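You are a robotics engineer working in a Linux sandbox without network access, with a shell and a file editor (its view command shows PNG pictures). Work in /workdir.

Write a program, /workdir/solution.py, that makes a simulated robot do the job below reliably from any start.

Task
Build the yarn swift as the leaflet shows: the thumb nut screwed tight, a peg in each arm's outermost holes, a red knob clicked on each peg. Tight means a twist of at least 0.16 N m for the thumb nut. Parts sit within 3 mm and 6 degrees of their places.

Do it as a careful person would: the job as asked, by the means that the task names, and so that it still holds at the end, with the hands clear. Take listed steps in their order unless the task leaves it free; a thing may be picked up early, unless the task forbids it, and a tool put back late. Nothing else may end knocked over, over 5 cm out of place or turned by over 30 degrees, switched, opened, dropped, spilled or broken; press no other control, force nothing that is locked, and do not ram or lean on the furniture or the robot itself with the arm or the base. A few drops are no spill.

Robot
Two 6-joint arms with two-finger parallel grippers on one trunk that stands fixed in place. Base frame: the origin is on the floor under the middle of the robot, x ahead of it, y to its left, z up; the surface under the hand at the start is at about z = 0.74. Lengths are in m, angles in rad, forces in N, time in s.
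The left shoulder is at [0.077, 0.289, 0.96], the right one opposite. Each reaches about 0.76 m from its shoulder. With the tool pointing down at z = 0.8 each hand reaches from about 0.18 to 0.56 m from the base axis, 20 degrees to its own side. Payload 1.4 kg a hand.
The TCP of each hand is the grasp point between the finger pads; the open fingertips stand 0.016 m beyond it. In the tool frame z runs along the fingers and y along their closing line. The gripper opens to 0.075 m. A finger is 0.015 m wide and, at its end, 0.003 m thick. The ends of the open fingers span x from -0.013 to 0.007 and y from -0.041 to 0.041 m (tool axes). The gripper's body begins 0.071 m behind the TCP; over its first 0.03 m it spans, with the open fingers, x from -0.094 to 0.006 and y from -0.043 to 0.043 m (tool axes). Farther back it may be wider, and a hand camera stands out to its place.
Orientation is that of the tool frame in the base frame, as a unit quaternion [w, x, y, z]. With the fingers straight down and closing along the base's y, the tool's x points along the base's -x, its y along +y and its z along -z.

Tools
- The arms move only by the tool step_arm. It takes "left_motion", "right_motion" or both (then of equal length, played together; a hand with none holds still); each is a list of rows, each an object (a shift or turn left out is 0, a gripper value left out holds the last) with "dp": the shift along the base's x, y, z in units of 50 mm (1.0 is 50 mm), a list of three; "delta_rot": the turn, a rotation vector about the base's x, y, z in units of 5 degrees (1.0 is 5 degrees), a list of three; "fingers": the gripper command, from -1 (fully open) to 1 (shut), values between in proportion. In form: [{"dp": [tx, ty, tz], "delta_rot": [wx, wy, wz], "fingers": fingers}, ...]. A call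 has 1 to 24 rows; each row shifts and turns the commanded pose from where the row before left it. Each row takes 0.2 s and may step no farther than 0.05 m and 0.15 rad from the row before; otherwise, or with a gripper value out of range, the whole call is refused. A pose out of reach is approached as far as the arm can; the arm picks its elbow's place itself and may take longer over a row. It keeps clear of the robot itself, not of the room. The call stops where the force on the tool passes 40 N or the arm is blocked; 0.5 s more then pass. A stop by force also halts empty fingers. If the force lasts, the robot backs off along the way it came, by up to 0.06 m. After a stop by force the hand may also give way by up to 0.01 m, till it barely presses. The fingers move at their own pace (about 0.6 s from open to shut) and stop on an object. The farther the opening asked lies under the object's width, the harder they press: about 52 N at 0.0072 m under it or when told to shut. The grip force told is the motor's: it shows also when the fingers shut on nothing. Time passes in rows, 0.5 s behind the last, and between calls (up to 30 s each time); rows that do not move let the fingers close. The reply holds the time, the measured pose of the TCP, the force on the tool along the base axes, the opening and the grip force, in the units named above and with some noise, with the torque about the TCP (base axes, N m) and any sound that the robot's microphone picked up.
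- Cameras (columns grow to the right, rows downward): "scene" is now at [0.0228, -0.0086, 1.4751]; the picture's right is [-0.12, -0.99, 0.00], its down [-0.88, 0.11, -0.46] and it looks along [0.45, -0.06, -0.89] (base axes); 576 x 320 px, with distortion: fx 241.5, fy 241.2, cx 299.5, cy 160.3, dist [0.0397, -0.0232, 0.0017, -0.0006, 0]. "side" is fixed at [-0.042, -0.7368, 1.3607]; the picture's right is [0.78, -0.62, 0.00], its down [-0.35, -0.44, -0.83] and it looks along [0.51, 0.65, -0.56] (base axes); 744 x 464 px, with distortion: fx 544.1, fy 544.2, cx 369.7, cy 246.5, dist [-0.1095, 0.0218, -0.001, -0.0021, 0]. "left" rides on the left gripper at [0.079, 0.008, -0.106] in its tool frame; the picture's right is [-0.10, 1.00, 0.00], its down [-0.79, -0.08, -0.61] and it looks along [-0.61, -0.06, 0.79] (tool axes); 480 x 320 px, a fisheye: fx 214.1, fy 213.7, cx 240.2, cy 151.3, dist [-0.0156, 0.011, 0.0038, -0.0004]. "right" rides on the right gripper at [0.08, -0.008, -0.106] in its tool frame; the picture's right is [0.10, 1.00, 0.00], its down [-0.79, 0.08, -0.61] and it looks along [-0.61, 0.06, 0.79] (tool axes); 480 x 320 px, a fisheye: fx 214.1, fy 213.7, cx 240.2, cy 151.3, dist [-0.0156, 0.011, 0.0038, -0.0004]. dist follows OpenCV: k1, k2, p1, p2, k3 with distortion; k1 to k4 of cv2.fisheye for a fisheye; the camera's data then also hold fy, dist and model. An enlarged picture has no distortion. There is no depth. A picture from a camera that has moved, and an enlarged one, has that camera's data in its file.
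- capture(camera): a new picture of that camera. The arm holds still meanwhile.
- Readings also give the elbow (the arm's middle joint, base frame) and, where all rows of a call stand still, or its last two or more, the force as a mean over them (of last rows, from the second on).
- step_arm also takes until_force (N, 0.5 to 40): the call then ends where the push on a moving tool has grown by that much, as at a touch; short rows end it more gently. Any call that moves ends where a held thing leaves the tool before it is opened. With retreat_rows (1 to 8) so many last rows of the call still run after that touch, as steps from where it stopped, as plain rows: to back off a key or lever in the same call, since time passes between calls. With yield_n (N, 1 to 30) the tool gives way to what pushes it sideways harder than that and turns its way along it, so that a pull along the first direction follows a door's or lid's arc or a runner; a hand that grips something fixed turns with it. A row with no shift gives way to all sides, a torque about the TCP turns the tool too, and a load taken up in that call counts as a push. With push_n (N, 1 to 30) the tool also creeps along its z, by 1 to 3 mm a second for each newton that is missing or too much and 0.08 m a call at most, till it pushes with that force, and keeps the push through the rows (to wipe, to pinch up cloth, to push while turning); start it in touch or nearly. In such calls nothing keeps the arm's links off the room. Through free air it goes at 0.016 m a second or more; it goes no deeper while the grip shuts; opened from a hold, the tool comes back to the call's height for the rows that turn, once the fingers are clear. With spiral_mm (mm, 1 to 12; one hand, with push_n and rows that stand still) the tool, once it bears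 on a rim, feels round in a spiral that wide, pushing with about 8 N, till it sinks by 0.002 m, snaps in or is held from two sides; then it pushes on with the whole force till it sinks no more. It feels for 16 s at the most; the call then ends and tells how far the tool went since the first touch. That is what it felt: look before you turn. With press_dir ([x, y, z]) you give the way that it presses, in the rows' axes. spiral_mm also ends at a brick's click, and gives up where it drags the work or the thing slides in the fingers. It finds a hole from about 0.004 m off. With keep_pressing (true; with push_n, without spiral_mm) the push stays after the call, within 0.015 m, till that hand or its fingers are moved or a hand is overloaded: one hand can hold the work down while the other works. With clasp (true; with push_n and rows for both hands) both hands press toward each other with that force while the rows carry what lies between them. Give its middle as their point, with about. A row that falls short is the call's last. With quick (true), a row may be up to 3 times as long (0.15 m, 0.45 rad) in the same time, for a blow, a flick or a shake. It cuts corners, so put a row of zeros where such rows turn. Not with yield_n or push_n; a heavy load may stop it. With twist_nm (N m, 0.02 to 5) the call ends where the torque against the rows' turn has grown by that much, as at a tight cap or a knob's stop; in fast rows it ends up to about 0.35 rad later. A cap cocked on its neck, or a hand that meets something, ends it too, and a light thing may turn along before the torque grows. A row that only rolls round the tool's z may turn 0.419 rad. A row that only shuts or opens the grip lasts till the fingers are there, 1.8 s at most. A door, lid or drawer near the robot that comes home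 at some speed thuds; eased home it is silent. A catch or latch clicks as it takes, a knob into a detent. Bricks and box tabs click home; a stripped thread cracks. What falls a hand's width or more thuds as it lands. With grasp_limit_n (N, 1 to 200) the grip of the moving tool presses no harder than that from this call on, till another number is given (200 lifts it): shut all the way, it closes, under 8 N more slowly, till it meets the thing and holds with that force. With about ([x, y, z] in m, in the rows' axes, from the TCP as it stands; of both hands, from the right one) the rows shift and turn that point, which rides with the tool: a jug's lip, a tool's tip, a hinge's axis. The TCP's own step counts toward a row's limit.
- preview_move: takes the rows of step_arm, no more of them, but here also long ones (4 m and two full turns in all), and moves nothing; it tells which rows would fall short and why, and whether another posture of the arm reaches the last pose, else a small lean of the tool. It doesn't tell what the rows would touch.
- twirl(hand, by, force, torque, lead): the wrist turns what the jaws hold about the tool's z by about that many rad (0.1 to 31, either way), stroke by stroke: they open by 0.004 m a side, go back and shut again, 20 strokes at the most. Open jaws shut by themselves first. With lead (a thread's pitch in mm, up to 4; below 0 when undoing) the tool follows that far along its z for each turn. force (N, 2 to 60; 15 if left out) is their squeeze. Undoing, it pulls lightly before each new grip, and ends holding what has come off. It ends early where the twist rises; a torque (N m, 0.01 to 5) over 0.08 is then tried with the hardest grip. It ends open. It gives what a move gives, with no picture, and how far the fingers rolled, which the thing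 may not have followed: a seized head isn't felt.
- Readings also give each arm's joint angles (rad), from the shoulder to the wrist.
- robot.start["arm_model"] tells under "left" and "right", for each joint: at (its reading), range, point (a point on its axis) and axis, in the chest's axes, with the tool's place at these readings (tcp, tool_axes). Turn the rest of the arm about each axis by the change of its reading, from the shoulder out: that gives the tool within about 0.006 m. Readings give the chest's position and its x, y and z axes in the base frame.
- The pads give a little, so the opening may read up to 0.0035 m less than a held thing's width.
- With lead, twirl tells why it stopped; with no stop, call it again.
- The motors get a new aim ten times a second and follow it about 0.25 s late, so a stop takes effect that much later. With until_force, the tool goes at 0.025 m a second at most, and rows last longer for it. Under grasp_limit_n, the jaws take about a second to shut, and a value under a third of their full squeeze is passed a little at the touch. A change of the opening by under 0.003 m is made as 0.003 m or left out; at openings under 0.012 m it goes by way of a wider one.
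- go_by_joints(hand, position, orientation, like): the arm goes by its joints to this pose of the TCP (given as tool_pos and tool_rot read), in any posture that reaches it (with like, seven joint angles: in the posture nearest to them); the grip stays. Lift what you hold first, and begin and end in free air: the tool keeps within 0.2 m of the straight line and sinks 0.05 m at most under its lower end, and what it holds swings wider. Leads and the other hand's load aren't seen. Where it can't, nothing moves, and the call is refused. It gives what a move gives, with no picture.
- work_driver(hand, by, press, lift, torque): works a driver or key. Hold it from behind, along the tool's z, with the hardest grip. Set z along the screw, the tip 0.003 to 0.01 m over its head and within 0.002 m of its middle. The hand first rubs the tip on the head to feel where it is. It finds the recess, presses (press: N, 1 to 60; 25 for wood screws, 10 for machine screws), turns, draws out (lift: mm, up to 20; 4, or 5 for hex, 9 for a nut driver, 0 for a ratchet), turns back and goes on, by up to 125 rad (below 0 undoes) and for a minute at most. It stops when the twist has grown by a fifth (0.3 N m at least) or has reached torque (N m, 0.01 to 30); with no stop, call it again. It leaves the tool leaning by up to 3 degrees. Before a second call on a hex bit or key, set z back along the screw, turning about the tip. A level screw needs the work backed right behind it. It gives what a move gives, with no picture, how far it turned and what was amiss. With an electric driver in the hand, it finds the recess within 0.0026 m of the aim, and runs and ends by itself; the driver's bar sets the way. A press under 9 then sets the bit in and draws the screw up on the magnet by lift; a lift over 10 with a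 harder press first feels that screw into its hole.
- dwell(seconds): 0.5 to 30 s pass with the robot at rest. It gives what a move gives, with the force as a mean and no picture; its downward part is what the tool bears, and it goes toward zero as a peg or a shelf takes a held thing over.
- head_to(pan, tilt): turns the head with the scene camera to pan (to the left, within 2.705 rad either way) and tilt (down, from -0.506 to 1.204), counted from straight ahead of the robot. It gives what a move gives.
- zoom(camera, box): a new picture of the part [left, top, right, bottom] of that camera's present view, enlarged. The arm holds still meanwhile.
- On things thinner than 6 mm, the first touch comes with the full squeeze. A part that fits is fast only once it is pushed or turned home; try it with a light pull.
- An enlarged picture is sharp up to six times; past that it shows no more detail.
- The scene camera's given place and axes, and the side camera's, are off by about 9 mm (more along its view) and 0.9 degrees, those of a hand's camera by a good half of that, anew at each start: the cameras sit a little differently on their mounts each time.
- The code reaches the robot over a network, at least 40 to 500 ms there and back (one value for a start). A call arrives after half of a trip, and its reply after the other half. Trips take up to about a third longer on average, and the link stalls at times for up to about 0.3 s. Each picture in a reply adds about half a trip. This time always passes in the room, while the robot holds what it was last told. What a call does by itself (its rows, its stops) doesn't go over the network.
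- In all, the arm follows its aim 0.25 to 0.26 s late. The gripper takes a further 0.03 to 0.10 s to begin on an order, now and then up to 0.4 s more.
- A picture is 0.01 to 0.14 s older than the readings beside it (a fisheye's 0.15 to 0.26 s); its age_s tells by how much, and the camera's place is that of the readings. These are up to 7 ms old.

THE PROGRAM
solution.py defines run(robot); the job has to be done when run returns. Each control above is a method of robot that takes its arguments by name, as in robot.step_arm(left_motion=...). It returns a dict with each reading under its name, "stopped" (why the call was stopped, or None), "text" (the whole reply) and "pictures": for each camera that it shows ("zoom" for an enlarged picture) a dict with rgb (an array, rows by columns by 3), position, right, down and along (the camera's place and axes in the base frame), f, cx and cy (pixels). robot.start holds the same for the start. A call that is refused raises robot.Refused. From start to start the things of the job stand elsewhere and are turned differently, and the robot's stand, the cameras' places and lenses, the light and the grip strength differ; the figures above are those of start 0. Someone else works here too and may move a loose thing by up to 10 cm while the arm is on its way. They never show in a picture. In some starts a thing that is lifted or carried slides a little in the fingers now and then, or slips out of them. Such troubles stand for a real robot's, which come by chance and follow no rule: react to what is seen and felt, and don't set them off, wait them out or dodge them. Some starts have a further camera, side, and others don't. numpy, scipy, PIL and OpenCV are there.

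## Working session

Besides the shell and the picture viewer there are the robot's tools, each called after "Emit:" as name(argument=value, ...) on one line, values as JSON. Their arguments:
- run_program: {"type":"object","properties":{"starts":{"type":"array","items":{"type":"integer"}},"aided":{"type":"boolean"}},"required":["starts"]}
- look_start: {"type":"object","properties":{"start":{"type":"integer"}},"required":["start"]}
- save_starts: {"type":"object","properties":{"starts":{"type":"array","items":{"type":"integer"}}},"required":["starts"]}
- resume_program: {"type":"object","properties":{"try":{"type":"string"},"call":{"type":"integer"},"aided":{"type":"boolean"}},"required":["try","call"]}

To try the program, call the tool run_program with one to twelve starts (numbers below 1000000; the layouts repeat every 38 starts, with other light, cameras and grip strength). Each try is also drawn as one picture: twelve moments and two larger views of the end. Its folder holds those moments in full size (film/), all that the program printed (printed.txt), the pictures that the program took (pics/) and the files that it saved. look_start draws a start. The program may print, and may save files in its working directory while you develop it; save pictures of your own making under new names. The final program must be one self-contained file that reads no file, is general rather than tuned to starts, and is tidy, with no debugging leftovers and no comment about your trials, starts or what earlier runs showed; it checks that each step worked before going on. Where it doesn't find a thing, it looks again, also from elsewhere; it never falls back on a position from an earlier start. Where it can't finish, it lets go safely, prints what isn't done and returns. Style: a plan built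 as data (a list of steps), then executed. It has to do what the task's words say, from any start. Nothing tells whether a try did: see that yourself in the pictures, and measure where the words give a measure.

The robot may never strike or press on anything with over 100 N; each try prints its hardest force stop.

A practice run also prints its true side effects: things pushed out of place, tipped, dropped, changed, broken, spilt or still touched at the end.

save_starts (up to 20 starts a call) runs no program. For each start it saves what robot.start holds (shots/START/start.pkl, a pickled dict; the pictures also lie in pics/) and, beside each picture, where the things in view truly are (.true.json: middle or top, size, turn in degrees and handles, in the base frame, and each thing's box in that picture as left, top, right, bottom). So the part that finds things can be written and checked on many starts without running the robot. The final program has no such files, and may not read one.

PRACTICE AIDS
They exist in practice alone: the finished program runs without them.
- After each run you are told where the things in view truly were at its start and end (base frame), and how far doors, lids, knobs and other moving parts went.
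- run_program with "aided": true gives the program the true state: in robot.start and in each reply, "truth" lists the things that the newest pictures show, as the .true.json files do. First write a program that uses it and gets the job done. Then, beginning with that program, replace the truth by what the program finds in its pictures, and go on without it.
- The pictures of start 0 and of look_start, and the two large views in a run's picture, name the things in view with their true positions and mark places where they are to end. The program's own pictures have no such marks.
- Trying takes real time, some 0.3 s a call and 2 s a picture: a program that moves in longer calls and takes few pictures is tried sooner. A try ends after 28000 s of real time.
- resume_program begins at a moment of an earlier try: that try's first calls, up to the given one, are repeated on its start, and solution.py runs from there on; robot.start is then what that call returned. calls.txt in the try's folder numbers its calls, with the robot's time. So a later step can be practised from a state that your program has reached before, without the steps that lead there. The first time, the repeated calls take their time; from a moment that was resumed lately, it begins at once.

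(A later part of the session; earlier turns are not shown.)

```bash
cd /workdir && cat src/c_vision.py src/d_arm.py
```

```text
# --------------------------------------------------------------------------- fitting pictures

def features(rgb):
    """Two hues and a lightness, all such that a colour cast cancels in a difference."""
    r, g, b = np.moveaxis(np.log(np.asarray(rgb, np.float32) + 12), -1, 0)
    return np.stack([r - g, 0.7 * (b - g), 0.15 * (r + g + b)], -1)


MAT_LOOK = np.float32([-0.18, -0.1, 2.3])
SWELL = 0.25 * MM                                         # how much an outline may be off its model all round


class View:
    """One picture with its lens."""

    def __init__(self, picture):
        self.rgb = np.asarray(picture["rgb"], np.float32)
        self.smooth = cv2.GaussianBlur(self.rgb, (0, 0), 0.7)
        self.features = features(self.smooth)
        self.green = np.float32((self.features[..., :2] < (-0.05, -0.02)).all(-1))
        greens = self.features[self.green > 0]
        self.tones = self.features - (np.median(greens, 0) if len(greens) > 500 else MAT_LOOK)
        self.f = np.array([picture["f"], picture.get("fy", picture["f"])])
        self.centre = np.array([picture["cx"], picture["cy"]])
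        self.size = np.array(self.rgb.shape[1::-1])
        self.dist, self.fisheye = picture.get("dist"), picture.get("model") == "fisheye"
        axes = np.column_stack([picture["right"], picture["down"], picture["along"]])
        self.T = pose(picture["position"], Rotation.from_matrix(axes).as_matrix())

    def project(self, P):
        """Pixels of points given in the camera's axes."""
        xy, z, k = P[..., :2], P[..., 2:], self.dist
        if self.fisheye:
            r = np.linalg.norm(xy, axis=-1, keepdims=True) + 1e-12
            t = np.arctan2(r, z)
            xy = xy / r * t * np.polyval([k[3], k[2], k[1], k[0], 1], t * t)
        else:
            xy = xy / np.maximum(z, 1e-4)
            if k is not None:
                r = np.minimum((xy ** 2).sum(-1, keepdims=True), 2.5)
                x, y = xy[..., :1], xy[..., 1:]
                xy = xy * np.polyval([k[4], k[1], k[0], 1], r) + np.concatenate(
                    [2 * k[2] * x * y + k[3] * (r + 2 * x * x),
                     k[2] * (r + 2 * y * y) + 2 * k[3] * x * y], -1)
        return xy * self.f + self.centre

    def rays(self, uv):
        """Directions, in the camera's axes, that pixels look along."""
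        xy = ((np.asarray(uv, float) - self.centre) / self.f).reshape(-1, 1, 2)
        if self.dist is not None:
            lens = cv2.fisheye if self.fisheye else cv2
            xy = lens.undistortPoints(xy, np.eye(3), np.array(self.dist, float))
        return unit(np.c_[xy.reshape(-1, 2), np.ones(len(xy))])

    def shows(self, uv, margin=3):
        inside = ((uv > margin) & (uv < self.size - 1 - margin)).all(-1)
        if self.fisheye:
            inside &= np.linalg.norm(uv - self.centre, axis=-1) < 0.48 * self.size[0] - margin
        return inside


def read(image, uv):
    return cv2.remap(image, uv.astype(np.float32), None, cv2.INTER_LINEAR,
                     borderMode=cv2.BORDER_REPLICATE)


def cast(placed, rays):
    """Depth, stuff and body of the first solid on each ray from the camera."""
    depth = np.full(len(rays), np.inf)
    stuff, owner = np.full(len(rays), STUFF.index("unknown")), np.full(len(rays), -1)
    for index, (body, M) in enumerate(placed):
        origin, local = inv(M)[:3, 3], rays @ M[:3, :3]
        for solid in body.solids:
            d = solid.hit(origin, local) - (0.002 if solid.stuff == STUFF.index("hole") else 0)
            nearer = d < depth
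            depth[nearer], stuff[nearer], owner[nearer] = d[nearer], solid.stuff, index
    return depth, stuff, owner


class Outline:
    """Points on the edges that a view should show, with the contrast expected across each."""

    def __init__(self, view, placed, only=None, step=4.0):
        found = [np.zeros((0, 8))]
        for index, (body, M) in enumerate(placed):
            if only is None or body in only:
                found += [self._contour(view, solid, M, index, step) for solid in body.solids]
        found = np.vstack(found)
        P, out, owner, stuff = found[:, :3], found[:, 3:6], found[:, 6].astype(int), found[:, 7]
        far = np.linalg.norm(P, axis=1)
        aside = out * far[:, None] / view.f[0]
        depth, seen, whose = (a.reshape(4, -1) for a in cast(
            placed, unit(np.vstack([P + k * aside for k in (-2.0, -0.6, 0.6, 3.0)]))))
        contrast = PALETTE[:, seen[2]] - PALETTE[:, seen[1]]
        keep = ((seen[0] == stuff) & (seen[1] == stuff) & (whose[1] == owner)
                & (np.abs(depth[1] - far) < 0.008) & (depth[2] > far - 0.003)
                & (seen[2] == seen[3]) & (seen[2] != STUFF.index("unknown"))
                & (np.linalg.norm(contrast[0], axis=1) > 0.12))
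        self.P, self.out, self.owner = P[keep], out[keep], owner[keep]
        self.contrast = contrast[:, keep] / np.maximum((contrast[:, keep] ** 2).sum(2, keepdims=True), 0.03)
        self.uv = view.project(self.P)
        along = view.project(self.P + 1e-5 * np.cross(self.out, unit(self.P))) - self.uv
        normal = unit(along[:, ::-1] * [1, -1])
        across = ((view.project(self.P + 1e-5 * self.out) - self.uv) * normal).sum(1) / 1e-5
        self.normal, self.scale = normal * np.sign(across)[:, None], np.abs(across)

    @staticmethod
    def _contour(view, solid, M, index, step):
        origin = inv(M)[:3, 3]
        a, b, n, m = solid.pieces.transpose(1, 0, 2)
        rim = (((a - origin) * n).sum(1) > 0) != (((a - origin) * m).sum(1) > 0)
        if solid.stuff == STUFF.index("hole"):
            rim = (np.abs(n[:, 2] - m[:, 2]) > 0.5) & (np.abs(a[:, 2] - origin[2])
                                                       < np.abs(solid.centre[2] - origin[2]))
        a, b, outward = apply(M, a[rim]), apply(M, b[rim]), (n + m)[rim]
        ua, ub = view.project(a), view.project(b)
        length = np.linalg.norm(ub - ua, axis=1) * (view.shows(ua, -20) | view.shows(ub, -20))
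        length = np.cumsum(np.minimum(length, 100) * (a[:, 2] > 0.01))
        if not len(length) or length[-1] < step:
            return np.zeros((0, 8))
        marks = np.arange(step / 2, length[-1], step)
        k = np.searchsorted(length, marks)
        t = (length[k] - marks) / np.diff(np.r_[0, length])[k]
        P = b[k] + t[:, None] * (a - b)[k]
        out = unit(np.cross((b - a)[k], P))
        if solid.stuff == STUFF.index("hole"):
            outward = outward * [1, 1, 0]
        out *= np.sign((out * (outward[k] @ M[:3, :3].T)).sum(1))[:, None]
        rows = np.c_[P, out, np.full(len(P), index), np.full(len(P), solid.stuff)]
        return rows[view.shows(view.project(P))]

    def likeness(self, change):
        """How well changes of colour, one row for each point, agree with the expected ones."""
        wanted = self.contrast[:, :, None]
        share = (change * wanted).sum(-1)
        amiss = np.sqrt(np.maximum((change ** 2).sum(-1) * (wanted ** 2).sum(-1) - share ** 2, 0))
        return (share - 0.5 * amiss).max(0)

    def measure(self, view, reach):
        """How many pixels outward each edge truly lies, and whether it was found."""
        s = np.arange(-reach - 3, reach + 4)
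        profile = read(view.features, self.uv[:, None] + s[:, None] * self.normal[:, None])
        like = self.likeness(profile[:, 4:] - profile[:, :-4])
        peak = (like[:, 1:-1] >= like[:, :-2]) & (like[:, 1:-1] >= like[:, 2:])
        like, s = like[:, 1:-1] * peak, s[3:-3]
        best = (np.minimum(like, 0.8) * np.exp(-0.6 * (s / reach) ** 2)).argmax(1)
        offset, found = s[best].astype(float), like[np.arange(len(best)), best] > 0.25
        fine = np.arange(-2.5, 2.6, 0.5)
        for _ in range(2):
            colour = read(view.smooth, self.uv[:, None]
                          + (offset[:, None] + fine)[..., None] * self.normal[:, None])
            inner, outer = colour[:, :2].mean(1, keepdims=True), colour[:, -2:].mean(1, keepdims=True)
            share = ((colour - inner) * (outer - inner)).sum(-1) / (((outer - inner) ** 2).sum(-1) + 1)
            offset += np.clip(5.5 * (0.5 - np.clip(share, 0, 1).mean(1)), -1, 1)
        return offset, found

    def scan(self, view, motions, width):
        """Mean likeness of the outline after each of many motions in the camera's axes."""
        if not len(self.P):
            return np.zeros(len(motions))
        uv = view.project(np.einsum("mij,nj->nmi", motions[:, :3, :3], self.P) + motions[:, :3, 3])
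        blurred = cv2.GaussianBlur(view.features, (0, 0), 0.5 * width)
        aside = width * self.normal[:, None]
        like = self.likeness(read(blurred, uv + aside) - read(blurred, uv - aside))
        return (np.clip(like, 0, 0.8) * view.shows(uv)).mean(0)


class Sight:
    """Pictures from one standing camera, whose pose C in the room is known to within cov.

    mount is the camera's pose in the tool's frame, where carried bodies are given.
    """

    def __init__(self, views, C, cov, mount=None):
        self.views, self.C, self.cov, self.mount = list(views), C, cov, mount

    def frame(self, body):
        return inv(self.mount if body.carried else self.C)

    def place(self, bodies):
        return [(body, self.frame(body) @ body.T) for body in bodies]

    def ground(self, view, uv, z):
        """Where the rays of pixels meet the level z."""
        rays = view.rays(uv) @ self.C[:3, :3].T
        return self.C[:3, 3] + rays * ((z - self.C[2, 3]) / np.minimum(rays[:, 2:], -0.05))

    def aim(self, bodies, span):
        """Turns the camera to where the room's edges agree best with the first view."""
        view = self.views[0]
        for span, count in ((span, 15), (span / 5, 7)):
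            outline = Outline(view, self.place(bodies), [b for b in bodies if not b.carried], 9)
            grid = np.linspace(-span, span, count)
            turns = list(itertools.product(grid, grid, np.linspace(-span, span, 5) * 0.7))
            motions = np.array([pose(R=turn(w)) for w in turns])
            score = outline.scan(view, motions, max(2.0, view.f[0] * (grid[1] - grid[0]) * 0.7))
            self.C = self.C @ inv(motions[score.argmax()])

    def seek(self, body, bodies, axis, about, turns, span, pace=0.002):
        """Moves a body to where it best agrees with the first view: turned about an axis by
        any of these angles, and shifted across that axis by up to span."""
        view, frame, start, best = self.views[0], self.frame(body), body.T, (-np.inf,)
        steps = np.arange(-span, span + 1e-9, pace)
        shifts = np.array(list(itertools.product(steps, steps))) @ np.eye(3)[axis == 0]
        width = max(2.0, view.f[0] * pace / np.linalg.norm(apply(frame, about)))
        for group in np.array_split(turns, int(np.ptp(turns) / 0.28) + 1):
            body.place(turned(start, axis * group.mean(), about))
            poses = np.repeat([turned(start, axis * angle, about) for angle in group], len(shifts), 0)
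            poses[:, :3, 3] += np.tile(shifts, (len(group), 1))
            outline = Outline(view, self.place(bodies), body.family, 6)
            score = outline.scan(view, frame @ poses @ inv(frame @ body.T), width)
            score -= 0.03 * np.add.outer(np.abs(group), np.linalg.norm(shifts, axis=1) / (span + pace)).ravel()
            best = max(best, (score.max(), poses[score.argmax()]), key=lambda b: b[0])
        body.place(best[1])

    def fit(self, bodies, free=(), reaches=(10, 6, 4, 3, 3), camera=True, only=None, start=None):
        """Adjusts the camera and the free bodies, each held to its prior, to the edges seen."""
        movers = list(free)
        priors = [self.C if start is None else start] + [b.expected for b in movers]
        weights = [np.linalg.inv(c) for c in [self.cov if camera else np.eye(6) * 1e-14]
                   + [b.cov for b in movers]]
        for reach in reaches:
            placed = self.place(bodies)
            rows, offsets, owners, shown = [np.zeros((0, 6 + 7 * len(movers)))], [[]], [[]], [[]]
            for view in self.views:
                outline = Outline(view, placed, only, 3.0 if view.fisheye else 5.0)
                if len(outline.P):
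                    closer = 1.0 if view is self.views[0] or reach < 4 else 1.5
                    offset, found = outline.measure(view, int(reach * closer))
                    rows.append(self._slopes(outline, placed, movers)[found])
                    offsets.append(offset[found])
                    owners.append(outline.owner[found])
                    shown.append(outline.owner)
            J, r = np.vstack(rows), np.concatenate(offsets)
            drift = np.concatenate([untwist(inv(T0) @ T) for T0, T in
                                    zip(priors, [self.C] + [b.seat for b in movers])]
                                   + [np.zeros(len(movers))])
            prior = np.eye(len(drift)) / SWELL ** 2
            for k, w in enumerate(weights):
                prior[6 * k:6 * k + 6, 6 * k:6 * k + 6] = w
            d = np.zeros(len(drift))
            for width in np.array([1.0, 0.7, 0.5, 0.4, 0.3, 0.25]) * reach:
                w = 0.5 / (1 + ((r - J @ d) / width) ** 2) ** 2
                H = J.T @ (J * w[:, None]) + prior
                d = np.linalg.solve(H, J.T @ (w * r) - prior @ drift)
            self.C = self.C @ twist(d[:6])
            for k, body in enumerate(movers, 1):
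                body.place(body.T @ twist(d[6 * k:6 * k + 6]))
        agree = np.concatenate(owners)[np.abs(r - J @ d) < 1.3]
        shown = np.concatenate(shown)
        for index, body in enumerate(bodies):
            if only is None or body in only:
                body.seen = int((shown == index).sum())
                body.support = (agree == index).sum() / max(body.seen, 1)
        return len(agree) / max(len(shown), 1)

    @staticmethod
    def _slopes(outline, placed, movers):
        """Pixels that each edge point moves outward for each motion of camera and bodies,
        and for each body's swelling."""
        g = outline.out * outline.scale[:, None]
        J = np.zeros((len(g), 6 + 7 * len(movers)))
        bodies, frames = zip(*placed)
        in_room = np.array([not body.carried for body in bodies])[outline.owner]
        J[in_room, :6] = -np.c_[g, np.cross(outline.P, g)][in_room]
        for k, body in enumerate(movers):
            M = frames[bodies.index(body)]
            mine = np.array([other in body.family for other in bodies])[outline.owner]
            J[mine, 6 * k + 6:6 * k + 12] = np.c_[g @ M[:3, :3],
                                                  np.cross(outline.P - M[:3, 3], g) @ M[:3, :3]][mine]
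            J[:, k - len(movers)] = outline.scale * (outline.owner == bodies.index(body))
        return J


# --------------------------------------------------------------------------- the arms

FRICTION = np.array([7, 26, 18, 22, 18, 18]) * 1e-3      # how far a moving joint trails its aim
SCATTER = np.array([1.5, 4, 4, 3, 3, 4]) * 1e-3          # how much a joint's stop scatters
STIFFNESS = np.array([80, 80, 80, 10, 10, 10])           # N m for each rad that a joint trails
OPEN = 0.075


class Setback(Exception):
    """A step did not go as it should."""


class Chain:
    """The six joints of one arm."""

    def __init__(self, model, chest):
        used = [k for k, (low, high) in enumerate(model["range"]) if high > low]
        self.home = np.array(model["at"])[used]
        self.low, self.high = np.array(model["range"])[used].T
        self.points = apply(chest, np.array(model["point"])[used])
        self.axes = unit(np.array(model["axis"])[used] @ chest[:3, :3].T)
        self.tool = chest @ pose(model["tcp"], squared(np.array(model["tool_axes"]).T))
        upper, fore = unit(np.diff(self.points[1:4], axis=0))
        self.low[1:3] = -0.2, self.home[2] - np.arccos(upper @ fore) + 0.1

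    def forward(self, q):
        """Tool poses and Jacobians for rows of joint angles."""
        q = np.atleast_2d(q)
        T = np.tile(np.eye(4), (len(q), 1, 1))
        axes, points = np.zeros((2, len(q), 6, 3))
        for k, (axis, point) in enumerate(zip(self.axes, self.points)):
            axes[:, k], points[:, k] = T[:, :3, :3] @ axis, T[:, :3, :3] @ point + T[:, :3, 3]
            step = np.tile(np.eye(4), (len(q), 1, 1))
            step[:, :3, :3] = Rotation.from_rotvec((q[:, k:k + 1] - self.home[k]) * axis).as_matrix()
            step[:, :3, 3] = point - step[:, :3, :3] @ point
            T = T @ step
        T = T @ self.tool
        J = np.concatenate([np.cross(axes, T[:, None, :3, 3] - points), axes], 2)
        return T, J.transpose(0, 2, 1)

    def solve(self, goals, seed=None, offset=0.0):
        """Readings for tool poses, and how far each stays from its limits (-1: no reach)."""
        goals = np.reshape(goals, (-1, 4, 4))
        q = np.tile(self.home if seed is None else seed, (len(goals), 1))
        if seed is None:
            q[:, 0] += (self.bearing(goals[:, :3, 3]) - self.bearing(self.points[3])) * self.axes[0, 2]
            q[:, 5] = 0
        for _ in range(25):
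            T, J = self.forward(q + offset)
            error = pose_errors(goals, T)
            if np.abs(error).max() < 2e-5:
                break
            Jt = J.transpose(0, 2, 1)
            step = (Jt @ np.linalg.solve(J @ Jt + 2e-5 * np.eye(6), error[..., None]))[..., 0]
            q = np.clip(q + step / np.maximum(1, np.abs(step).max(1, keepdims=True) / 0.5),
                        self.low, self.high)
        margin = np.minimum(q - self.low, self.high - q).min(1)
        return q, np.where(np.abs(error).max(1) < 1e-3, margin, -1.0)

    def bearing(self, points):
        away = np.asarray(points)[..., :2] - self.points[0, :2]
        return np.arctan2(away[..., 1], away[..., 0])

    def distance(self, point):
        return np.linalg.norm((point - self.points[0])[:2])


class Arm:
    """One arm: its readings, what they are off by, and moves that allow for friction.

    Joint angles are always those that are read; poses are always true ones.
    """

    def __init__(self, robot, hand):
        start = robot.start
        chest = pose(start["chest position"], squared(np.array(start["chest axes"]).T))
        self.robot, self.hand, self.chain = robot, hand, Chain(start["arm_model"][hand], chest)
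        self.q, self.load, self.lag = self.chain.home, None, np.array([-FRICTION, FRICTION])
        self.error, self.heard = np.zeros(12), ""
        self.doubt = np.diag(np.r_[0.02, 0.02, 0.03, [0.05] * 3, 0.012, 0.012, 0.004, [0.01] * 3] ** 2)
        self.note(start)
        self.aim, self.adrift, self.looked, self.calibrated = self.q.copy(), False, None, False
        self.lens = View(start["pictures"][hand])
        self.mount = inv(self.reading) @ self.lens.T

    def note(self, reply):
        w, *xyz = reply[self.hand + "_tool_rot"]
        self.reading = pose(reply[self.hand + "_tool_pos"], Rotation.from_quat([*xyz, w]).as_matrix())
        self.q = self.chain.solve(self.reading, self.q)[0][0]
        self.opening, self.twist = reply[self.hand + "_opening"], reply[self.hand + "_torque"][2]
        self.heard += str(reply.get("heard") or "")
        return reply

    def forward(self, q):
        T, J = self.chain.forward(q + self.error[:6])
        return nudged(T, self.error[6:]), J

    def solve(self, goals, seed=None):
        return self.chain.solve(nudged(np.reshape(goals, (-1, 4, 4)), -self.error[6:]), seed,
                                self.error[:6])

    @property
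    def T(self):
        return self.forward(self.q)[0][0]

    def since_look(self):
        """How far the joints have gone since the hand was last seen, at most 1; 4 before that."""
        return 4.0 if self.looked is None else min(1.0, np.abs(self.q - self.looked).max())

    def correct(self, T):
        """Shares what the tool is seen to be off by between the joints and a local remainder."""
        moved = min(1.0, self.since_look())
        self.doubt[6:, 6:] += spread(0.5 + 2 * moved, 0.1 + 0.4 * moved)
        poses, J = self.forward(self.q)
        H = np.c_[J[0], np.eye(6)]
        gain = self.doubt @ H.T @ np.linalg.inv(H @ self.doubt @ H.T)
        self.doubt -= gain @ H @ self.doubt
        for _ in range(2):
            self.error += gain @ pose_errors(T[None], self.T[None])[0]
        self.looked = self.q.copy()

    def rows(self, aims, grip=None):
        """Rows that take the commanded pose through these joint angles."""
        poses = self.chain.forward(np.vstack([self.aim, aims]))[0]
        rows = []
        for step in pose_errors(poses[1:], poses[:-1]):
            count = int(max(np.linalg.norm(step[:3]) / 0.049, np.linalg.norm(step[3:]) / 0.148)) + 1
            row = {"dp": (step[:3] / count / 0.05).tolist(),
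                   "delta_rot": (step[3:] / count / (5 * DEG)).tolist()}
            if grip is not None:
                row["fingers"] = float(np.clip(1 - 2 * grip / OPEN, -1, 1))
            rows += [row] * count
        return rows

    def send(self, aims, grip=None, **options):
        rows = self.rows(aims, grip)
        self.aim = np.array(aims[-1])
        for first in range(0, len(rows), 24):
            reply = self.note(self.robot.step_arm(
                **{self.hand + "_motion": rows[first:first + 24]}, **options))
            if reply["stopped"] or any(key.startswith(self.hand + " hand out") for key in reply):
                self.aim, self.adrift = self.q.copy(), True
                break
        if self.load is not None and self.opening < 0.006:
            kind, self.load = self.load.kind, None
            raise Setback(f"the {kind} has left the fingers")
        return reply

    def follow(self, path, grip=None, free=True, push=0.0, **options):
        """Goes through joint angles, each joint aimed ahead by what its friction takes,
        and by what makes the tool press down with the force push.

        After a move in free air, what is left over goes into the next moves' allowance.
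        """
        last, way, aims = self.q.copy(), np.zeros(6, int), []
        for q in path:
            moves = np.abs(q - last) > 1e-3
            way[moves], last[moves] = np.sign(q - last)[moves], q[moves]
            aims.append(last + np.choose(way + 1, [self.lag[0], self.lag.mean(0), self.lag[1]]))
        aims = list(aims - np.reshape(push, (-1, 1)) * self.forward(np.array(path))[1][:, 2] / STIFFNESS)
        adrift, self.adrift = self.adrift, False
        reply = self.send(aims + aims[-1:] * 2, grip, **options)
        if free and not self.adrift:
            if adrift:
                self.aim += self.q - last
            else:
                share = np.array([(way < 0) * 0.7 + (way > 0) * 0.3, (way > 0) * 0.7 + (way < 0) * 0.3])
                self.lag += share * np.clip(last - self.q, -0.03, 0.03)
        self.adrift |= adrift and not free
        return reply

    def line(self, *goals, pace=0.03):
        """Joint angles along straight lines through tool poses."""
        poses = [self.T]
        for goal in goals:
            T, error = poses[-1], pose_errors(goal[None], poses[-1][None])[0]
            count = int(max(np.linalg.norm(error[:3]), 0.3 * np.linalg.norm(error[3:])) / pace) + 1
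            poses += [nudged(T, error * t / count) for t in range(1, count + 1)]
        q, margin = self.solve(poses[1:], self.q)
        if margin.min() < 0:
            raise Setback(f"the {self.hand} hand does not reach that far")
        return q

    def sweep(self, *corners, pace=0.04):
        """Joint angles, a row's length apart, along straight lines through the corners."""
        path = [self.q]
        for corner in corners:
            q = path[-1]
            poses = self.chain.forward(q + np.linspace(0, 1, 9)[:, None] * (corner - q))[0]
            steps = pose_errors(poses[1:], poses[:-1])
            count = int(8 * max(np.linalg.norm(steps[:, :3], axis=1).max(),
                                0.29 * np.linalg.norm(steps[:, 3:], axis=1).max()) / pace) + 1
            path += [q + (corner - q) * t / count for t in range(1, count + 1)]
        return np.array(path[1:])

    def move(self, *goals, pace=0.03, **options):
        return self.follow(self.line(*goals, pace=pace), **options)

    def grip(self, opening, **options):
        return self.send([self.aim], opening, **options)

    def trim(self, goal, point, slack, rounds=6):
        """Nudges those joints that best bring a point of the tool to its place at the goal.

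        slack holds, as rows, shifts and turns of about the size that may be left over.
        Gives what is left over in those units.
        """
        weight, at = np.linalg.inv(slack).T, pose(point)
        for attempt in range(rounds + 1):
            T, J = (a[0] for a in self.forward(self.q))
            J[:3] += np.cross(J[3:].T, T[:3, :3] @ point).T
            A, error = weight @ J, weight @ pose_errors((goal @ at)[None], (T @ at)[None])[0]
            if np.abs(error).max() < 1 or attempt == rounds:
                return np.abs(error).max()
            choices = []
            for chosen in map(np.array, itertools.product((False, True), repeat=6)):
                if chosen.any():
                    step = np.zeros(6)
                    step[chosen] = np.linalg.lstsq(A[:, chosen], error, rcond=None)[0]
                    choices.append((((error - A @ step) ** 2).sum() + 0.5 * np.abs(step / 0.05).sum()
                                    + ((A * SCATTER)[:, chosen] ** 2).sum(), step))
            self.follow([self.q + min(choices, key=lambda choice: choice[0])[1]])
```

```bash
cd /workdir && cat src/e_find.py src/f_bench.py
```

```text
# --------------------------------------------------------------------------- finding the parts

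CELL = 2 * MM                                             # the grid of a view from above
GRID = np.mgrid[-0.22:0.24:CELL, -0.5:0.5:CELL, 0:1].transpose(1, 2, 3, 0)[:, :, 0]
BARS = ("foot", "cross foot", "lower arm", "upper arm")
ALIKE = (BARS, ("washer",), ("peg",), ("knob",), ("spacer", "nut"))
TOPPLED = pose(R=turn(Y * np.pi / 2))


def on_top(T, shift=4.0, yaw=3.0):
    """How the pose of a thing on a level top may differ from T."""
    return carry_over(spread([shift, shift, 0.02], [0.01, 0.01, yaw]), pose(R=T[:3, :3]))


def rests(kind, x, y, yaw, lying):
    """Poses, in the board's frame, in which a loose part can lie with its middle over a point."""
    radius, height = extent(kind)
    out = np.r_[[x, y] - np.clip([x, y], *MAT.T * MM), 0]
    off, centred = np.linalg.norm(out), pose(-Z * height / 2)
    held = [T for T in FIXTURES.get(kind, []) if np.hypot(*(T[:2, 3] - (x, y))) < 0.012]
    if held or kind == "peg" and not lying:
        return held
    if lying:
        return [flat(x, y, radius - STEP * MM * (off > 0), yaw) @ TOPPLED @ centred]
    poses = [flat(x, y, 0, yaw)] * bool(off < 0.004 or kind in BARS and off < radius)
    poses += [flat(x, y, -STEP * MM, yaw)] * bool(off > radius - 0.004)
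    if 0 < off < radius + 0.004 and kind not in BARS:
        leans = np.arange(10, 37) * DEG
        beyond = (STEP * MM / np.sin(leans) - radius) * np.cos(leans)
        k = np.abs(beyond + height / 2 * np.sin(leans) - off).argmin()
        z = height / 2 * np.cos(leans[k]) - beyond[k] * np.tan(leans[k])
        poses.append(pose((x, y, z), turn(np.cross(Z, unit(out)) * leans[k])) @ centred)
    return poses


def favour(tones, stuff, behind):
    """How much more like a stuff colours are than like what else would show there."""
    misfits = [np.min([np.linalg.norm((tones - looks[k]) * [1, 1, 0.6], axis=-1) for looks in PALETTE], 0)
               for k in (behind, stuff)]
    return np.subtract(*np.minimum(misfits, 0.45)) * (behind != STUFF.index("unknown"))


def find_board(sight):
    """The pose of the board that best covers the green in the first view."""
    view, cell = sight.views[0], 4 * MM
    grid = np.mgrid[0:0.9:cell, -0.8:0.8:cell, TOP:TOP + 1].transpose(1, 2, 3, 0)[:, :, 0]
    uv = view.project(apply(inv(sight.C), grid))
    green = (read(view.green, uv) - 0.02) * view.shows(uv)
    plan = np.mgrid[-0.32:0.321:cell, -0.48:0.481:cell, 0:1].transpose(1, 2, 3, 0)[:, :, 0]
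    best = (0.2, None)
    for yaw in np.arange(-20, 21) * DEG:
        xy = (plan @ turn(Z * yaw))[..., :2] / MM
        on_mat, on_rack = (((xy > part[:, 0]) & (xy < part[:, 1])).all(-1) for part in (MAT, RACK))
        score = cv2.filter2D(green, -1, (on_mat - 2.0 * on_rack) / on_mat.sum(),
                             borderType=cv2.BORDER_CONSTANT)
        if score.max() > best[0]:
            best = (score.max(), flat(*grid[np.unravel_index(score.argmax(), score.shape)], yaw))
    return best[1]


class Search:
    """Looks for parts in what a sight shows beyond the bodies that are known."""

    def __init__(self, sight, bodies):
        self.sight, self.bodies, self.board = sight, list(bodies), bodies[0]

    def spots(self, kind, lying, count):
        """The places and yaws where a part's top view best matches the pictures."""
        radius, height = extent(kind)
        stance = pose(Z * radius) @ TOPPLED @ pose(-Z * height / 2) if lying else pose()
        half = 0.19 if kind in BARS else 0.05
        plan = np.mgrid[-half:half + 1e-6:CELL, -half:half + 1e-6:CELL, -3:-2].reshape(3, -1).T
        depth, stuffs, _ = cast([(Body(kind, pose()), pose(-3 * Z) @ stance)], unit(plan))
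        P = apply(inv(self.sight.C) @ self.board.T,
                  GRID + Z * (3 - np.median(depth[np.isfinite(depth)])))
        depth, behind, _ = (a.reshape(P.shape[:2]) for a in cast(
            self.sight.place(self.bodies), unit(P.reshape(-1, 3))))
        tones, seen = np.zeros(P.shape, np.float32), np.zeros(P.shape[:2], bool)
        for view in self.sight.views:
            uv = view.project(P)
            shown = view.shows(uv) & (P[..., 2] > 0.02)
            tones[shown], seen[shown] = read(view.tones, uv)[shown], True
        seen &= depth > np.linalg.norm(P, axis=-1) - 0.004
        side = int(np.sqrt(len(plan)))
        layers = [(favour(tones, stuff, behind) * seen,
                   np.float32(stuffs == stuff).reshape(side, side) * (3 if STUFF[stuff] == "hole" else 1))
                  for stuff in set(stuffs) - {STUFF.index("unknown")}]
        yaws = (np.arange(0, 180, 3) if kind in BARS else np.arange(0, 360, 15) if lying else [0])
        scores = np.zeros((len(yaws), *seen.shape), np.float32)
        for score, yaw in zip(scores, yaws):
            spin = cv2.getRotationMatrix2D((side // 2, side // 2), float(yaw), 1)
            for gain, mask in layers:
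                score += cv2.filter2D(gain, -1, cv2.warpAffine(mask, spin, (side, side)),
                                      borderType=cv2.BORDER_CONSTANT)
        score, found = scores.max(0), []
        for _ in range(count):
            k = np.unravel_index(score.argmax(), score.shape)
            yaw = yaws[scores[(slice(None), *k)].argmax()] * DEG
            found.append((*GRID[k][:2], yaw, lying))
            away = np.abs((GRID - GRID[k]) @ turn(Z * yaw))
            score[(away[..., 0] < (half if kind in BARS else 1.5 * radius)) & (away[..., 1] < 1.5 * radius)] = -np.inf
        return found

    def gain(self, body):
        """By how much the colours are better explained with the body: summed over its
        area in square mm, and on average."""
        M = self.sight.frame(body) @ body.T
        corners = apply(M, np.vstack([solid.corners for solid in body.solids]))
        view = max(self.sight.views, key=lambda v: v.f[0] * v.shows(v.project(corners)).mean() ** 3)
        low, high = (np.clip(f(view.project(corners), 0), 0, view.size) for f in (np.min, np.max))
        step = max(1, np.sqrt(np.prod(high - low) / 8000))
        uv = np.mgrid[low[0]:high[0] + 1:step, low[1]:high[1] + 1:step].reshape(2, -1).T
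        uv = uv[view.shows(uv, 0)]
        if len(uv) < 20:
            return 0.0, 0.0
        rays = view.rays(uv)
        depth, stuff, _ = cast([(body, M)], rays)
        far, behind, _ = cast(self.sight.place([b for b in self.bodies if b is not body]), rays)
        tones = read(view.tones, uv[None])[0]
        gains = favour(tones, stuff, behind)[depth < far - 0.001]
        total = gains.sum() * (step * np.linalg.norm(corners.mean(0)) / view.f[0] / MM) ** 2
        return total, gains.sum() / max(len(gains), 20)

    def trial(self, kind, T):
        """A part fitted to the pictures from a pose in the board's frame."""
        T = self.board.T @ T
        body = Body(kind, T, on_top(T))
        self.sight.fit(self.bodies + [body], [body], (6, 4, 3), camera=False, only=[body])
        body.total, body.mean = self.gain(body)
        body.merit = body.total * (0.3 + body.support) * (0.75 if tilt_of(T) > 1 else 1)
        return body

    def resettle(self, body):
        """The best of the ways in which a part can rest about where it seems to be."""
        for _ in range(2):
            T = inv(self.board.T) @ body.T
            x, y, _ = apply(inv(self.board.T), body.middle)
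            poses = [rest for lying in {False, tilt_of(T) > 1}
                     for rest in rests(body.kind, x, y, np.arctan2(T[1, 2], T[0, 2]), lying)]
            body = max([self.trial(body.kind, T) for T in poses], key=lambda b: b.merit, default=body)
        return body

    def find(self, kinds, sure=0.55):
        """As many of these kinds of parts as the pictures show with that much support."""
        known = len(self.bodies)
        for group in ALIKE:
            wanted = [kind for kind in kinds if kind in group]
            self.accept([self.trial(kind, T) for kind in set(wanted)
                         for T in FIXTURES.get(kind, [])], wanted, sure)
            while wanted and self.accept(self.trials(wanted), wanted, sure):
                pass
        return self.bodies[known:]

    def trials(self, wanted):
        found = []
        for kind in sorted(set(wanted)):
            for lying in [False] * (kind != "peg") + [True] * (kind not in BARS + ("washer",)):
                found += [self.trial(kind, T) for spot in self.spots(kind, lying, len(wanted) + 2)
                          for T in rests(kind, *spot)]
        return [b if b.kind in BARS else self.resettle(b) for b in found if b.merit > 15]

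    def accept(self, trials, wanted, sure):
        count = len(wanted)
        for body in sorted(trials, key=lambda b: -b.merit):
            ok = body.kind in wanted and body.support > sure and self.gain(body)[0] > max(0.7 * body.total, 15)
            if DEBUG: print('   ', '*' if ok else ' ', body.kind, np.round((inv(self.board.T) @ body.T)[:3, 3] * 1000), round(tilt_of(body.T) / DEG), 'tot %.0f mean %.2f sup %.2f/%d merit %.0f' % (body.total, body.mean, body.support, body.seen, body.merit))
            if ok:
                wanted.remove(body.kind)
                self.bodies.append(body)
        return len(wanted) < count
DEBUG=0


# --------------------------------------------------------------------------- looking

KIT = [*BARS, "spacer", "washer", "nut"] + ["peg", "knob"] * 4
PADS = np.array([-1, 0, 9]) * MM                          # the middle of the pads, in the tool's axes
IN_HAND = spread([2, 0.5, 2], [0.7, 3, 0.7])             # how a part may sit between the fingers
PLAY = {"lower arm": spread(0.4, [2, 2, 3]), "upper arm": spread(0.3, 0.7),     # and on its base
        "peg": spread([0.3, 0.3, 1], [1.2, 1.2, 0.1]), "nut": spread([0.4, 0.4, 1.5], 0.1)}


def zoom_box(lens, P, magnify):
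    """The part of a camera's view around a point given in its axes."""
    half = (np.full(2, lens.size[1]) if lens.fisheye else lens.size) / 2 / magnify
    middle = np.clip(lens.project(P), half, lens.size - half)
    return [int(round(v)) for v in (*(middle - half), *(middle + half))]


class Bench:
    """What is known of the things on the table, and the ways to look at them."""

    def __init__(self, robot):
        self.robot = robot
        self.arms = [Arm(robot, hand) for hand in ("left", "right")]
        self.bodies = []
        self.platform = Body("platform", pose())
        self.head_error = pose()

    def all(self, kind):
        return [body for body in self.bodies if body.kind == kind]

    def one(self, kind):
        if not self.all(kind):
            raise Setback(f"the {kind} is not to be seen")
        return self.all(kind)[0]

    def built(self, kind):
        return [body for body in self.all(kind) if body.base is not None]

    def missing(self):
        """The kinds of the parts that are neither on the table nor in a hand."""
        known = self.bodies + [arm.load for arm in self.arms if arm.load]
        return list((Counter(KIT) - Counter(body.kind for body in known)).elements())

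    def forget(self, body):
        self.bodies = [other for other in self.bodies if other not in body.family]
        body.mount(None)

    def around(self, arm=None):
        hand = [gripper(arm.opening)] + [arm.load] * bool(arm.load) if arm else []
        return self.bodies + [self.platform] + hand

    def adjust(self, sight, bodies, free):
        """Fits the camera and the free bodies; searches about for those that do not agree."""
        def fit():
            for body in free:
                body.cov = (carry_over(IN_HAND, body.T) if body.carried
                            else PLAY[body.kind] if body.base else on_top(body.T))
            return sight.fit(bodies, free, (7, 5, 4, 3, 3), only=[b for b in bodies if b.kind != "gripper"])

        agreement = fit()
        for body in sorted(free, key=lambda b: len(b.chain)):
            if body.seen < 20 or body.support > 0.42 or body.base and body.kind not in BARS:
                continue
            camera, support, states = sight.C, body.support, [dict(vars(b)) for b in bodies]
            if body.carried:
                sight.seek(body, bodies, Y, PADS, np.arange(-40, 41, 4) * DEG, 0.012)
                body.home = body.T
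            else:
                turns = np.arange(-45, 46, 1.5) * DEG if body.kind in BARS else np.zeros(1)
                sight.seek(body, bodies, Z, body.p, turns, 0.0 if body.base else 0.021, 0.003)
            again = fit()
            if body.support > support + 0.1:
                agreement = again
            else:
                sight.C = camera
                for other, state in zip(bodies, states):
                    vars(other).update(state)
        return agreement

    def overview(self):
        """Pictures of the head's camera: the whole, and each half of the board enlarged."""
        view = View(self.robot.capture(camera="scene")["pictures"]["scene"])
        sight = Sight([view], view.T @ self.head_error, spread(9, 1))
        board = self.bodies[0].T if self.bodies else find_board(sight)
        if board is None:
            raise Setback("the board is not to be seen")
        for side in (1, -1):
            corners = list(itertools.product((-0.2, 0.21), (-0.04 * side, 0.46 * side), (0, 0.04)))
            uv = view.project(apply(inv(sight.C) @ board, corners))
            part = zoom_box(view, view.rays([(uv.min(0) + uv.max(0)) / 2])[0],
                            max(1.5, (view.size / np.ptp(uv, axis=0)).min()))
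            sight.views.append(View(self.robot.zoom(camera="scene", box=part)["pictures"]["zoom"]))
        if not self.bodies:
            first = [Body("board", board)]
            first += Search(sight, first + [self.platform]).find(BARS, 0.35)
            for body in first:
                body.cov = on_top(body.T, 15, 2)
            if sight.fit(first + [self.platform], first, (8, 6, 4, 3, 3)) < 0.45:
                raise Setback("the board does not look as it should")
            self.bodies, self.head_error = first[:1], inv(view.T) @ sight.C
        return sight

    def shoot(self, arm, close=None, wide=True, magnify=2.0):
        """Takes the hand camera's whole view and one enlarged around a point in the room."""
        views = []
        if wide:
            views.append(View(self.robot.capture(camera=arm.hand)["pictures"][arm.hand]))
        if close is not None:
            part = zoom_box(arm.lens, apply(inv(arm.T @ arm.mount), close), magnify)
            views.append(View(self.robot.zoom(camera=arm.hand, box=part)["pictures"]["zoom"]))
        moved = arm.since_look()
        return Sight(views, arm.T @ arm.mount, spread(1 + 4 * moved, 0.3 + 1.5 * moved), arm.mount)

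    def orient(self, arm, sight):
        """Finds where the camera stands from the room's edges in its whole view."""
        bodies, guess, tries = self.around(arm), sight.C, []
        for span in (max(2 * np.sqrt(sight.cov[3, 3]), 2 * DEG), 7 * DEG, 12 * DEG):
            sight.C = guess
            sight.aim(bodies, span)
            tries.append((sight.fit(bodies, (), (9, 6, 4), only=self.bodies, start=guess), sight.C))
            if tries[-1][0] > 0.45:
                break
        sight.C = max(tries, key=lambda t: t[0])[1]

    def look(self, arm, close=None, free=(), wide=False):
        """Fits the hand's pose and that of the free bodies to new pictures of its camera."""
        far = arm.since_look() > 0.15
        sight, bodies = self.shoot(arm, close, wide or far or close is None), self.around(arm)
        if far:
            self.orient(arm, sight)
        if arm.load in free and (wide or far):
            before = arm.load.T
            sight.seek(arm.load, bodies, Y, PADS, np.arange(-8, 9, 4) * DEG, 0.012)
            if np.linalg.norm(arm.load.p - before[:3, 3]) > 0.0045:
                arm.load.home = arm.load.T
        if self.adjust(sight, bodies, list(free)) < 0.2:
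            raise Setback(f"the {arm.hand} camera does not show what it should")
        arm.correct(sight.C @ inv(arm.mount))
        return sight

    def calibrate(self, arm):
        """Finds how the camera sits on its hand, from the fingers in its view."""
        sight = self.shoot(arm, apply(arm.T, [0, 0, -0.005]), magnify=1.6)
        self.orient(arm, sight)
        hand = gripper(arm.opening)
        sight.seek(hand, self.bodies + [hand], Z, PADS, np.zeros(1), 0.016)
        sight.fit(self.bodies + [hand], [hand], (8, 6, 4, 3, 2), camera=False, only=[hand])
        if hand.support < 0.45:
            raise Setback(f"the {arm.hand} camera does not show its fingers")
        sight.mount = arm.mount = inv(hand.T) @ arm.mount
        arm.correct(sight.C @ inv(arm.mount))
        return sight

    def inspect(self, arm, part):
        """Looks at a loose part from close by, and finds it anew if it is not where it was."""
        before = part.T
        sight = self.look(arm, part.middle, [part], wide=True)
        search = Search(sight, [body for body in self.around(arm) if body is not part])
        best = search.trial(part.kind, inv(search.board.T) @ part.T)
        if part.kind not in BARS:
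            best = search.resettle(best)
        if part.kind in BARS or best.support < 0.4 or best.total < 15:
            best = max([best] + search.trials([part.kind]), key=lambda body: body.merit)
        if best.support < 0.25 or best.total < 10:
            self.forget(part)
            raise Setback(f"the {part.kind} is not where it was")
        part.T = spun_like(best.T, before, np.pi if part.kind in BARS else 1e-9)
```

```bash
cd /workdir && cat src/g_hands.py
```

```text
# --------------------------------------------------------------------------- choosing grasps

DOWN = np.diag([-1.0, 1.0, -1.0])
RAISE = np.array([0, -1, 0, 1, 0, 0])                     # lifts the tool and leaves its lean
PARK = {"left": (0.25, 0.36, 1.02), "right": (0.25, -0.38, 1.02)}
# where a hand looks from, in the board's frame: x, y to its own side, and its turn inward
VANTAGES = ((-0.1, 0.22, 70), (-0.1, 0.08, 20), (-0.08, 0.33, 0), (-0.02, 0.25, -50))
# kind: width between the fingers, height of the fingertips over the part's underside
GRIPS = {**{kind: (0.030, 0.003) for kind in BARS}, "spacer": (0.040, 0.003), "washer": (0.034, -0.003),
         "nut": (0.027, 0.005), "peg": (0.014, 0.045), "knob": (0.024, 0.0025)}
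GAPE, HOVER = 0.016, 0.05                                 # room round a part, and over it for a look
Plan = namedtuple("Plan", "cost arm part stance at seat put", defaults=[None] * 6)


def hand_solids(opening, load=None):
    solids = gripper(opening).solids + SHAPES["camera"]
    return solids + ([solid.moved(load.T) for solid in load.solids] if load else [])


def grasp(kind, pitch, along=0.0):
    """The tool's pose in a part's frame; a pitch above zero leans the wrist back."""
    height = GRIPS[kind][1] + 0.007 * (np.cos(pitch) + abs(np.sin(pitch)))
    return pose((along, 0, height), turn(-Y * pitch) @ DOWN) @ pose(-PADS)


@functools.cache
def grasps(kind):
    """Costs of the ways to hold a kind of part, and these ways."""
    if kind in BARS:
        offsets = {"foot": (38, 55, -38), "lower arm": (25, 35, -25, -35, -45)}.get(kind, (28, 38, -38, -48))
        ways = [(0.002 * pitch ** 2 + 0.02 * abs(along) + (along < 0), grasp(kind, pitch * DEG, along * MM))
                for pitch in range(-8, 33, 8) for along in offsets]
    else:
        ways = [(0.002 * (pitch - 8) ** 2 + 1.5 * (abs(pitch) > 40), grasp(kind, pitch * DEG))
                for pitch in range(-44, 45, 8)]
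    part = Room([Body(kind, pose())])
    ways = [way for way in ways if part.gap(SHAPES["gripper"] + SHAPES["camera"], way[1]) > 0.004]
    return tuple(map(np.array, zip(*ways)))


def spins(kind):
    """The turns about its own z that leave a part looking the same."""
    return [flat(0, 0, 0, yaw) for yaw in np.arange(0, 360, 180 if kind in BARS else 15) * DEG]


def strain(arm, poses):
    """How awkward each tool pose is for an arm; inf where it is out of reach."""
    q, margin = arm.solve(poses)
    room = np.minimum(q - arm.chain.low, arm.chain.high - q)
    cost = 0.1 * q[:, 5] ** 2 + (0.05 / np.maximum(room, 0.01)).sum(1) + 0.3 / np.maximum(room[:, 2], 0.01)
    cost[(margin < 0.06) | (room[:, 2] < 0.33)] = np.inf
    read_poses = arm.chain.forward(q)[0]
    for k in np.flatnonzero(np.isfinite(cost) & (read_poses[:, 0, 3] < 0.33)):
        if (SHAPES["platform"][0].gap(apply(read_poses[k], HAND_POINTS)) < PLATFORM_GAP).any():
            cost[k] = np.inf
    return cost.reshape(np.shape(poses)[:-2])


HAND_POINTS = np.vstack([solid.samples[::2] for solid in hand_solids(0.045)])
PLATFORM_GAP = np.where(HAND_POINTS[:, 0] > 0.05, 0.01, 0.021)       # the camera may come closer


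@contextlib.contextmanager
def supposing(body, T):
    before = body.T
    body.place(T)
    try:
        yield
    finally:
        body.place(before)


class Hands(Bench):
    """Getting about without touching anything."""

    def room(self, *but, arm=None):
        """What a hand has to keep off; given an arm, the other hand is part of it."""
        things = [body for body in self.around() if body not in but]
        things += [Body("leaflet", board.T) for board in self.all("board")]
        for other in self.arms:
            if arm not in (None, other):
                things.append(Body("gripper", other.T))
                things[-1].solids = hand_solids(other.opening, other.load)
        return Room(things)

    def clutter(self, *but, above=0.003):
        """A function that tells how far points are, seen from above, from what stands on the board."""
        points = np.vstack([solid.samples for solid in self.room(*but).solids])
        tree = cKDTree(points[points[:, 2] > TOP + above, :2])
        return lambda where: tree.query(np.asarray(where)[..., :2])[0]

    def travel(self, arm, goal, grip=None):
        """Goes to a tool pose by a way that is lifted just enough to clear everything."""
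        q, margin = arm.solve(goal)
        if margin[0] < 0:
            raise Setback(f"the {arm.hand} hand does not reach that far")
        solids, room = hand_solids(max(arm.opening, grip or 0), arm.load), self.room(arm=arm)
        ends = np.array([arm.q, q[0]])
        poses, J = arm.forward(ends)
        heights, rates = poses[:, 2, 3], np.maximum(J[:, 2] @ RAISE, 0.1)
        allowed = np.array([room.gap(solids, T) - 0.002 for T in poses])
        best = (-np.inf,)
        for level in np.arange(heights.min(), heights.max() + 0.2, 0.02):
            high = ends + np.outer(np.maximum(level - heights, 0) / rates, RAISE)
            high = np.clip(high, np.minimum(arm.chain.low + 0.03, ends), np.maximum(arm.chain.high - 0.03, ends))
            corners = [c for c, end in zip(high, ends) if np.abs(c - end).max() > 1e-3] + [ends[1]]
            short = 0.0
            for T in arm.forward(arm.sweep(*corners, pace=0.015))[0]:
                away = np.linalg.norm(poses[:, :3, 3] - T[:3, 3], axis=1)
                need = min(0.018, *(allowed + 0.2 * np.maximum(away - 0.03, 0)))
                short = min(short, room.gap(solids, T, need) - need)
                if short <= best[0]:
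                    break
            best = max(best, (short, corners), key=lambda way: way[0])
            if short == 0:
                break
        if best[0] < -0.008:
            raise Setback(f"the {arm.hand} hand finds no clear way")
        arm.follow(arm.sweep(*best[1]), grip)
        if np.linalg.norm(arm.T[:3, 3] - goal[:3, 3]) > 0.025:
            raise Setback(f"the {arm.hand} hand did not arrive")

    def park(self, but=None):
        """Takes the hands out of the way."""
        for arm in self.arms:
            place = np.array(PARK[arm.hand])
            if arm is not but and np.linalg.norm(arm.T[:3, 3] - place) > 0.04:
                self.travel(arm, pose(place, turn(Z * arm.chain.bearing(place)) @ DOWN))

    def view_from(self, arm, x, y, inward):
        """Takes an empty hand high over the board and gives what its camera shows."""
        side = 1 if arm.hand == "left" else -1
        place = apply(self.one("board").T, (x, side * y, 0.18))
        place[0] = max(place[0], 0.3)
        ways = np.array([pose(place, turn(-Z * side * inward * DEG) @ turn(-Y * pitch * DEG) @ DOWN)
                         for pitch in (0, 10, 20, 30)])
        self.park(but=arm)
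        self.travel(arm, ways[np.isfinite(strain(arm, ways)).argmax()], OPEN)
        if arm.calibrated:
            return self.look(arm, place * [1, 1, 0] + Z * TOP)
        sight, arm.calibrated = self.calibrate(arm), True
        return sight

    def survey(self):
        """Looks for all parts whose place is not known, from more and more viewpoints."""
        self.park()
        searches = [(self.overview(), None)]
        self.bodies += Search(searches[0][0], self.around()).find(self.missing())
        for vantage, arm in itertools.product(VANTAGES, self.arms):
            if arm.load is None and (self.missing() or not arm.calibrated):
                with contextlib.suppress(Setback):
                    sight = self.view_from(arm, *vantage)
                    self.bodies += Search(sight, self.around(arm)).find(self.missing())
                    searches.append((sight, arm))
        for sight, arm in searches:
            self.bodies += Search(sight, self.around(arm)).find(self.missing(), 0.3)

    @staticmethod
    def first_clear(poses, costs, opening, rise, room):
        """The cheapest tool pose that the hand can come down to from that much higher."""
        solids = hand_solids(opening)
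        for k in np.argsort(costs)[:np.isfinite(costs).sum()]:
            if all(room.gap(solids, shifted(poses[k], Z * rise * t), 0.002) > 0.0012
                   for t in (0, 0.25, 0.6, 1)):
                return costs[k], k
        return np.inf, 0

    @staticmethod
    def places(kind, seats, leans):
        """All poses that put a part on one of the seats: their costs, seats' numbers and poses."""
        radius = extent(kind)[0]
        found = [(cost + 0.003 * lean ** 2, k,
                  T @ spin @ pose(Z * radius * abs(np.sin(lean * DEG)), turn(Y * lean * DEG)))
                 for k, (cost, T) in enumerate(seats) for spin in spins(kind) for lean in leans]
        return map(np.array, zip(*found))

    @staticmethod
    def stances(part):
        """All poses that a part may be taken to have, and the hand's extra roll: with costs."""
        if part.kind in BARS:
            return [(0.01 * roll ** 2, part.T @ spin,
                     pose(Z * 0.02 * abs(np.sin(roll * DEG)), turn(X * roll * DEG)))
                    for spin in spins(part.kind) for roll in (0, 5, -5, 10, -10, 14, -14, 18, -18)]
        ends = [part.T]
        if part.kind in ("spacer", "nut") and tilt_of(part.T) > 1:
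            ends.append(part.T @ pose(Z * extent(part.kind)[1], turn(X * np.pi)))
        return [(0, T @ spin, pose()) for T in ends for spin in spins(part.kind)]

    def choose(self, part, seats, entry, leans=(0,)):
        """The easiest way to take a part and put it on one of the seats, (cost, pose) pairs,
        coming down from the height entry."""
        best, room, width = Plan(np.inf), self.room(part), GRIPS[part.kind][0]
        over = Room([self.platform] + [b for b in self.bodies[1:] if b is not part])
        if not seats or min(over.gap(part.solids, shifted(part.T, Z * z)) for z in (0.015, 0.035)) < 0:
            return best
        grasp_costs, ways = grasps(part.kind)
        place_costs, numbers, places = self.places(part.kind, seats, leans)
        stance_costs, stances, rolls = map(np.array, zip(*self.stances(part)))
        puts, picks = places[None] @ ways[:, None], (stances @ rolls)[None] @ ways[:, None]
        for arm in self.arms:
            put_costs, pick_costs = (
                costs + strain(arm, poses) + strain(arm, nudged(poses, np.r_[Z * rise, 0, 0, 0]))
                for costs, poses, rise in ((place_costs, puts, entry + 0.02), (stance_costs, picks, HOVER)))
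            least = grasp_costs + put_costs.min(1) + pick_costs.min(1)
            for g in np.argsort(least):
                if least[g] >= best.cost:
                    break
                put_cost, k = self.first_clear(puts[g], put_costs[g], width + 0.012, entry, room)
                if grasp_costs[g] + put_cost + pick_costs[g].min() < best.cost:
                    pick_cost, j = self.first_clear(picks[g], pick_costs[g], width + GAPE, HOVER, room)
                    if grasp_costs[g] + put_cost + pick_cost < best.cost:
                        best = Plan(grasp_costs[g] + put_cost + pick_cost, arm, part, stances[j],
                                    picks[g, j], numbers[k], places[k])
        return best

    def choose_put(self, arm, seats, entry, leans=(0,)):
        """The easiest pose on one of the seats for the part that a hand holds."""
        costs, numbers, places = self.places(arm.load.kind, seats, leans)
        puts = places @ inv(arm.load.T)
        costs = costs + strain(arm, puts) + strain(arm, nudged(puts, np.r_[Z * (entry + 0.02), 0, 0, 0]))
        cost, k = self.first_clear(puts, costs, arm.opening + 0.012, entry, self.room())
        return Plan(cost, arm, arm.load, seat=numbers[k], put=places[k])

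    def free_spots(self, part, near):
        """A few places on the board where a part is in nobody's way and easy to take."""
        clutter, board = self.clutter(part), self.one("board").T
        radius, hubs = extent(part.kind)[0], [foot.p for foot in self.all("foot") if foot is not part]
        length = np.ptp(np.vstack([solid.corners for solid in part.solids])[:, 0]) / 2 - radius
        line = np.linspace(-length, length, 13)[:, None] * X
        spots = []
        for x, y, yaw in itertools.product(np.arange(-0.11, 0.15, 0.04), np.arange(-0.36, 0.37, 0.04),
                                           np.arange(0, 180, 15 if part.kind in BARS else 180) * DEG):
            T = board @ flat(x, y, 0, yaw)
            points, local = apply(T, line), apply(flat(x, y, 0, yaw), line)[:, :2] / MM
            if (clutter(points).min() > radius + 0.03 and T[0, 3] > 0.25
                    and ((local > MAT[:, 0]) & (local < MAT[:, 1])).all()
                    and all(np.linalg.norm(T[:3, 3] - hub) > 0.22 for hub in hubs)):
                reach = min(arm.chain.distance(T[:3, 3]) for arm in self.arms)
                spots.append((3 * np.linalg.norm(T[:3, 3] - near) + 15 * abs(reach - 0.33), T))
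        return sorted(spots, key=lambda spot: spot[0])[:12 if part.kind in BARS else 3]
```

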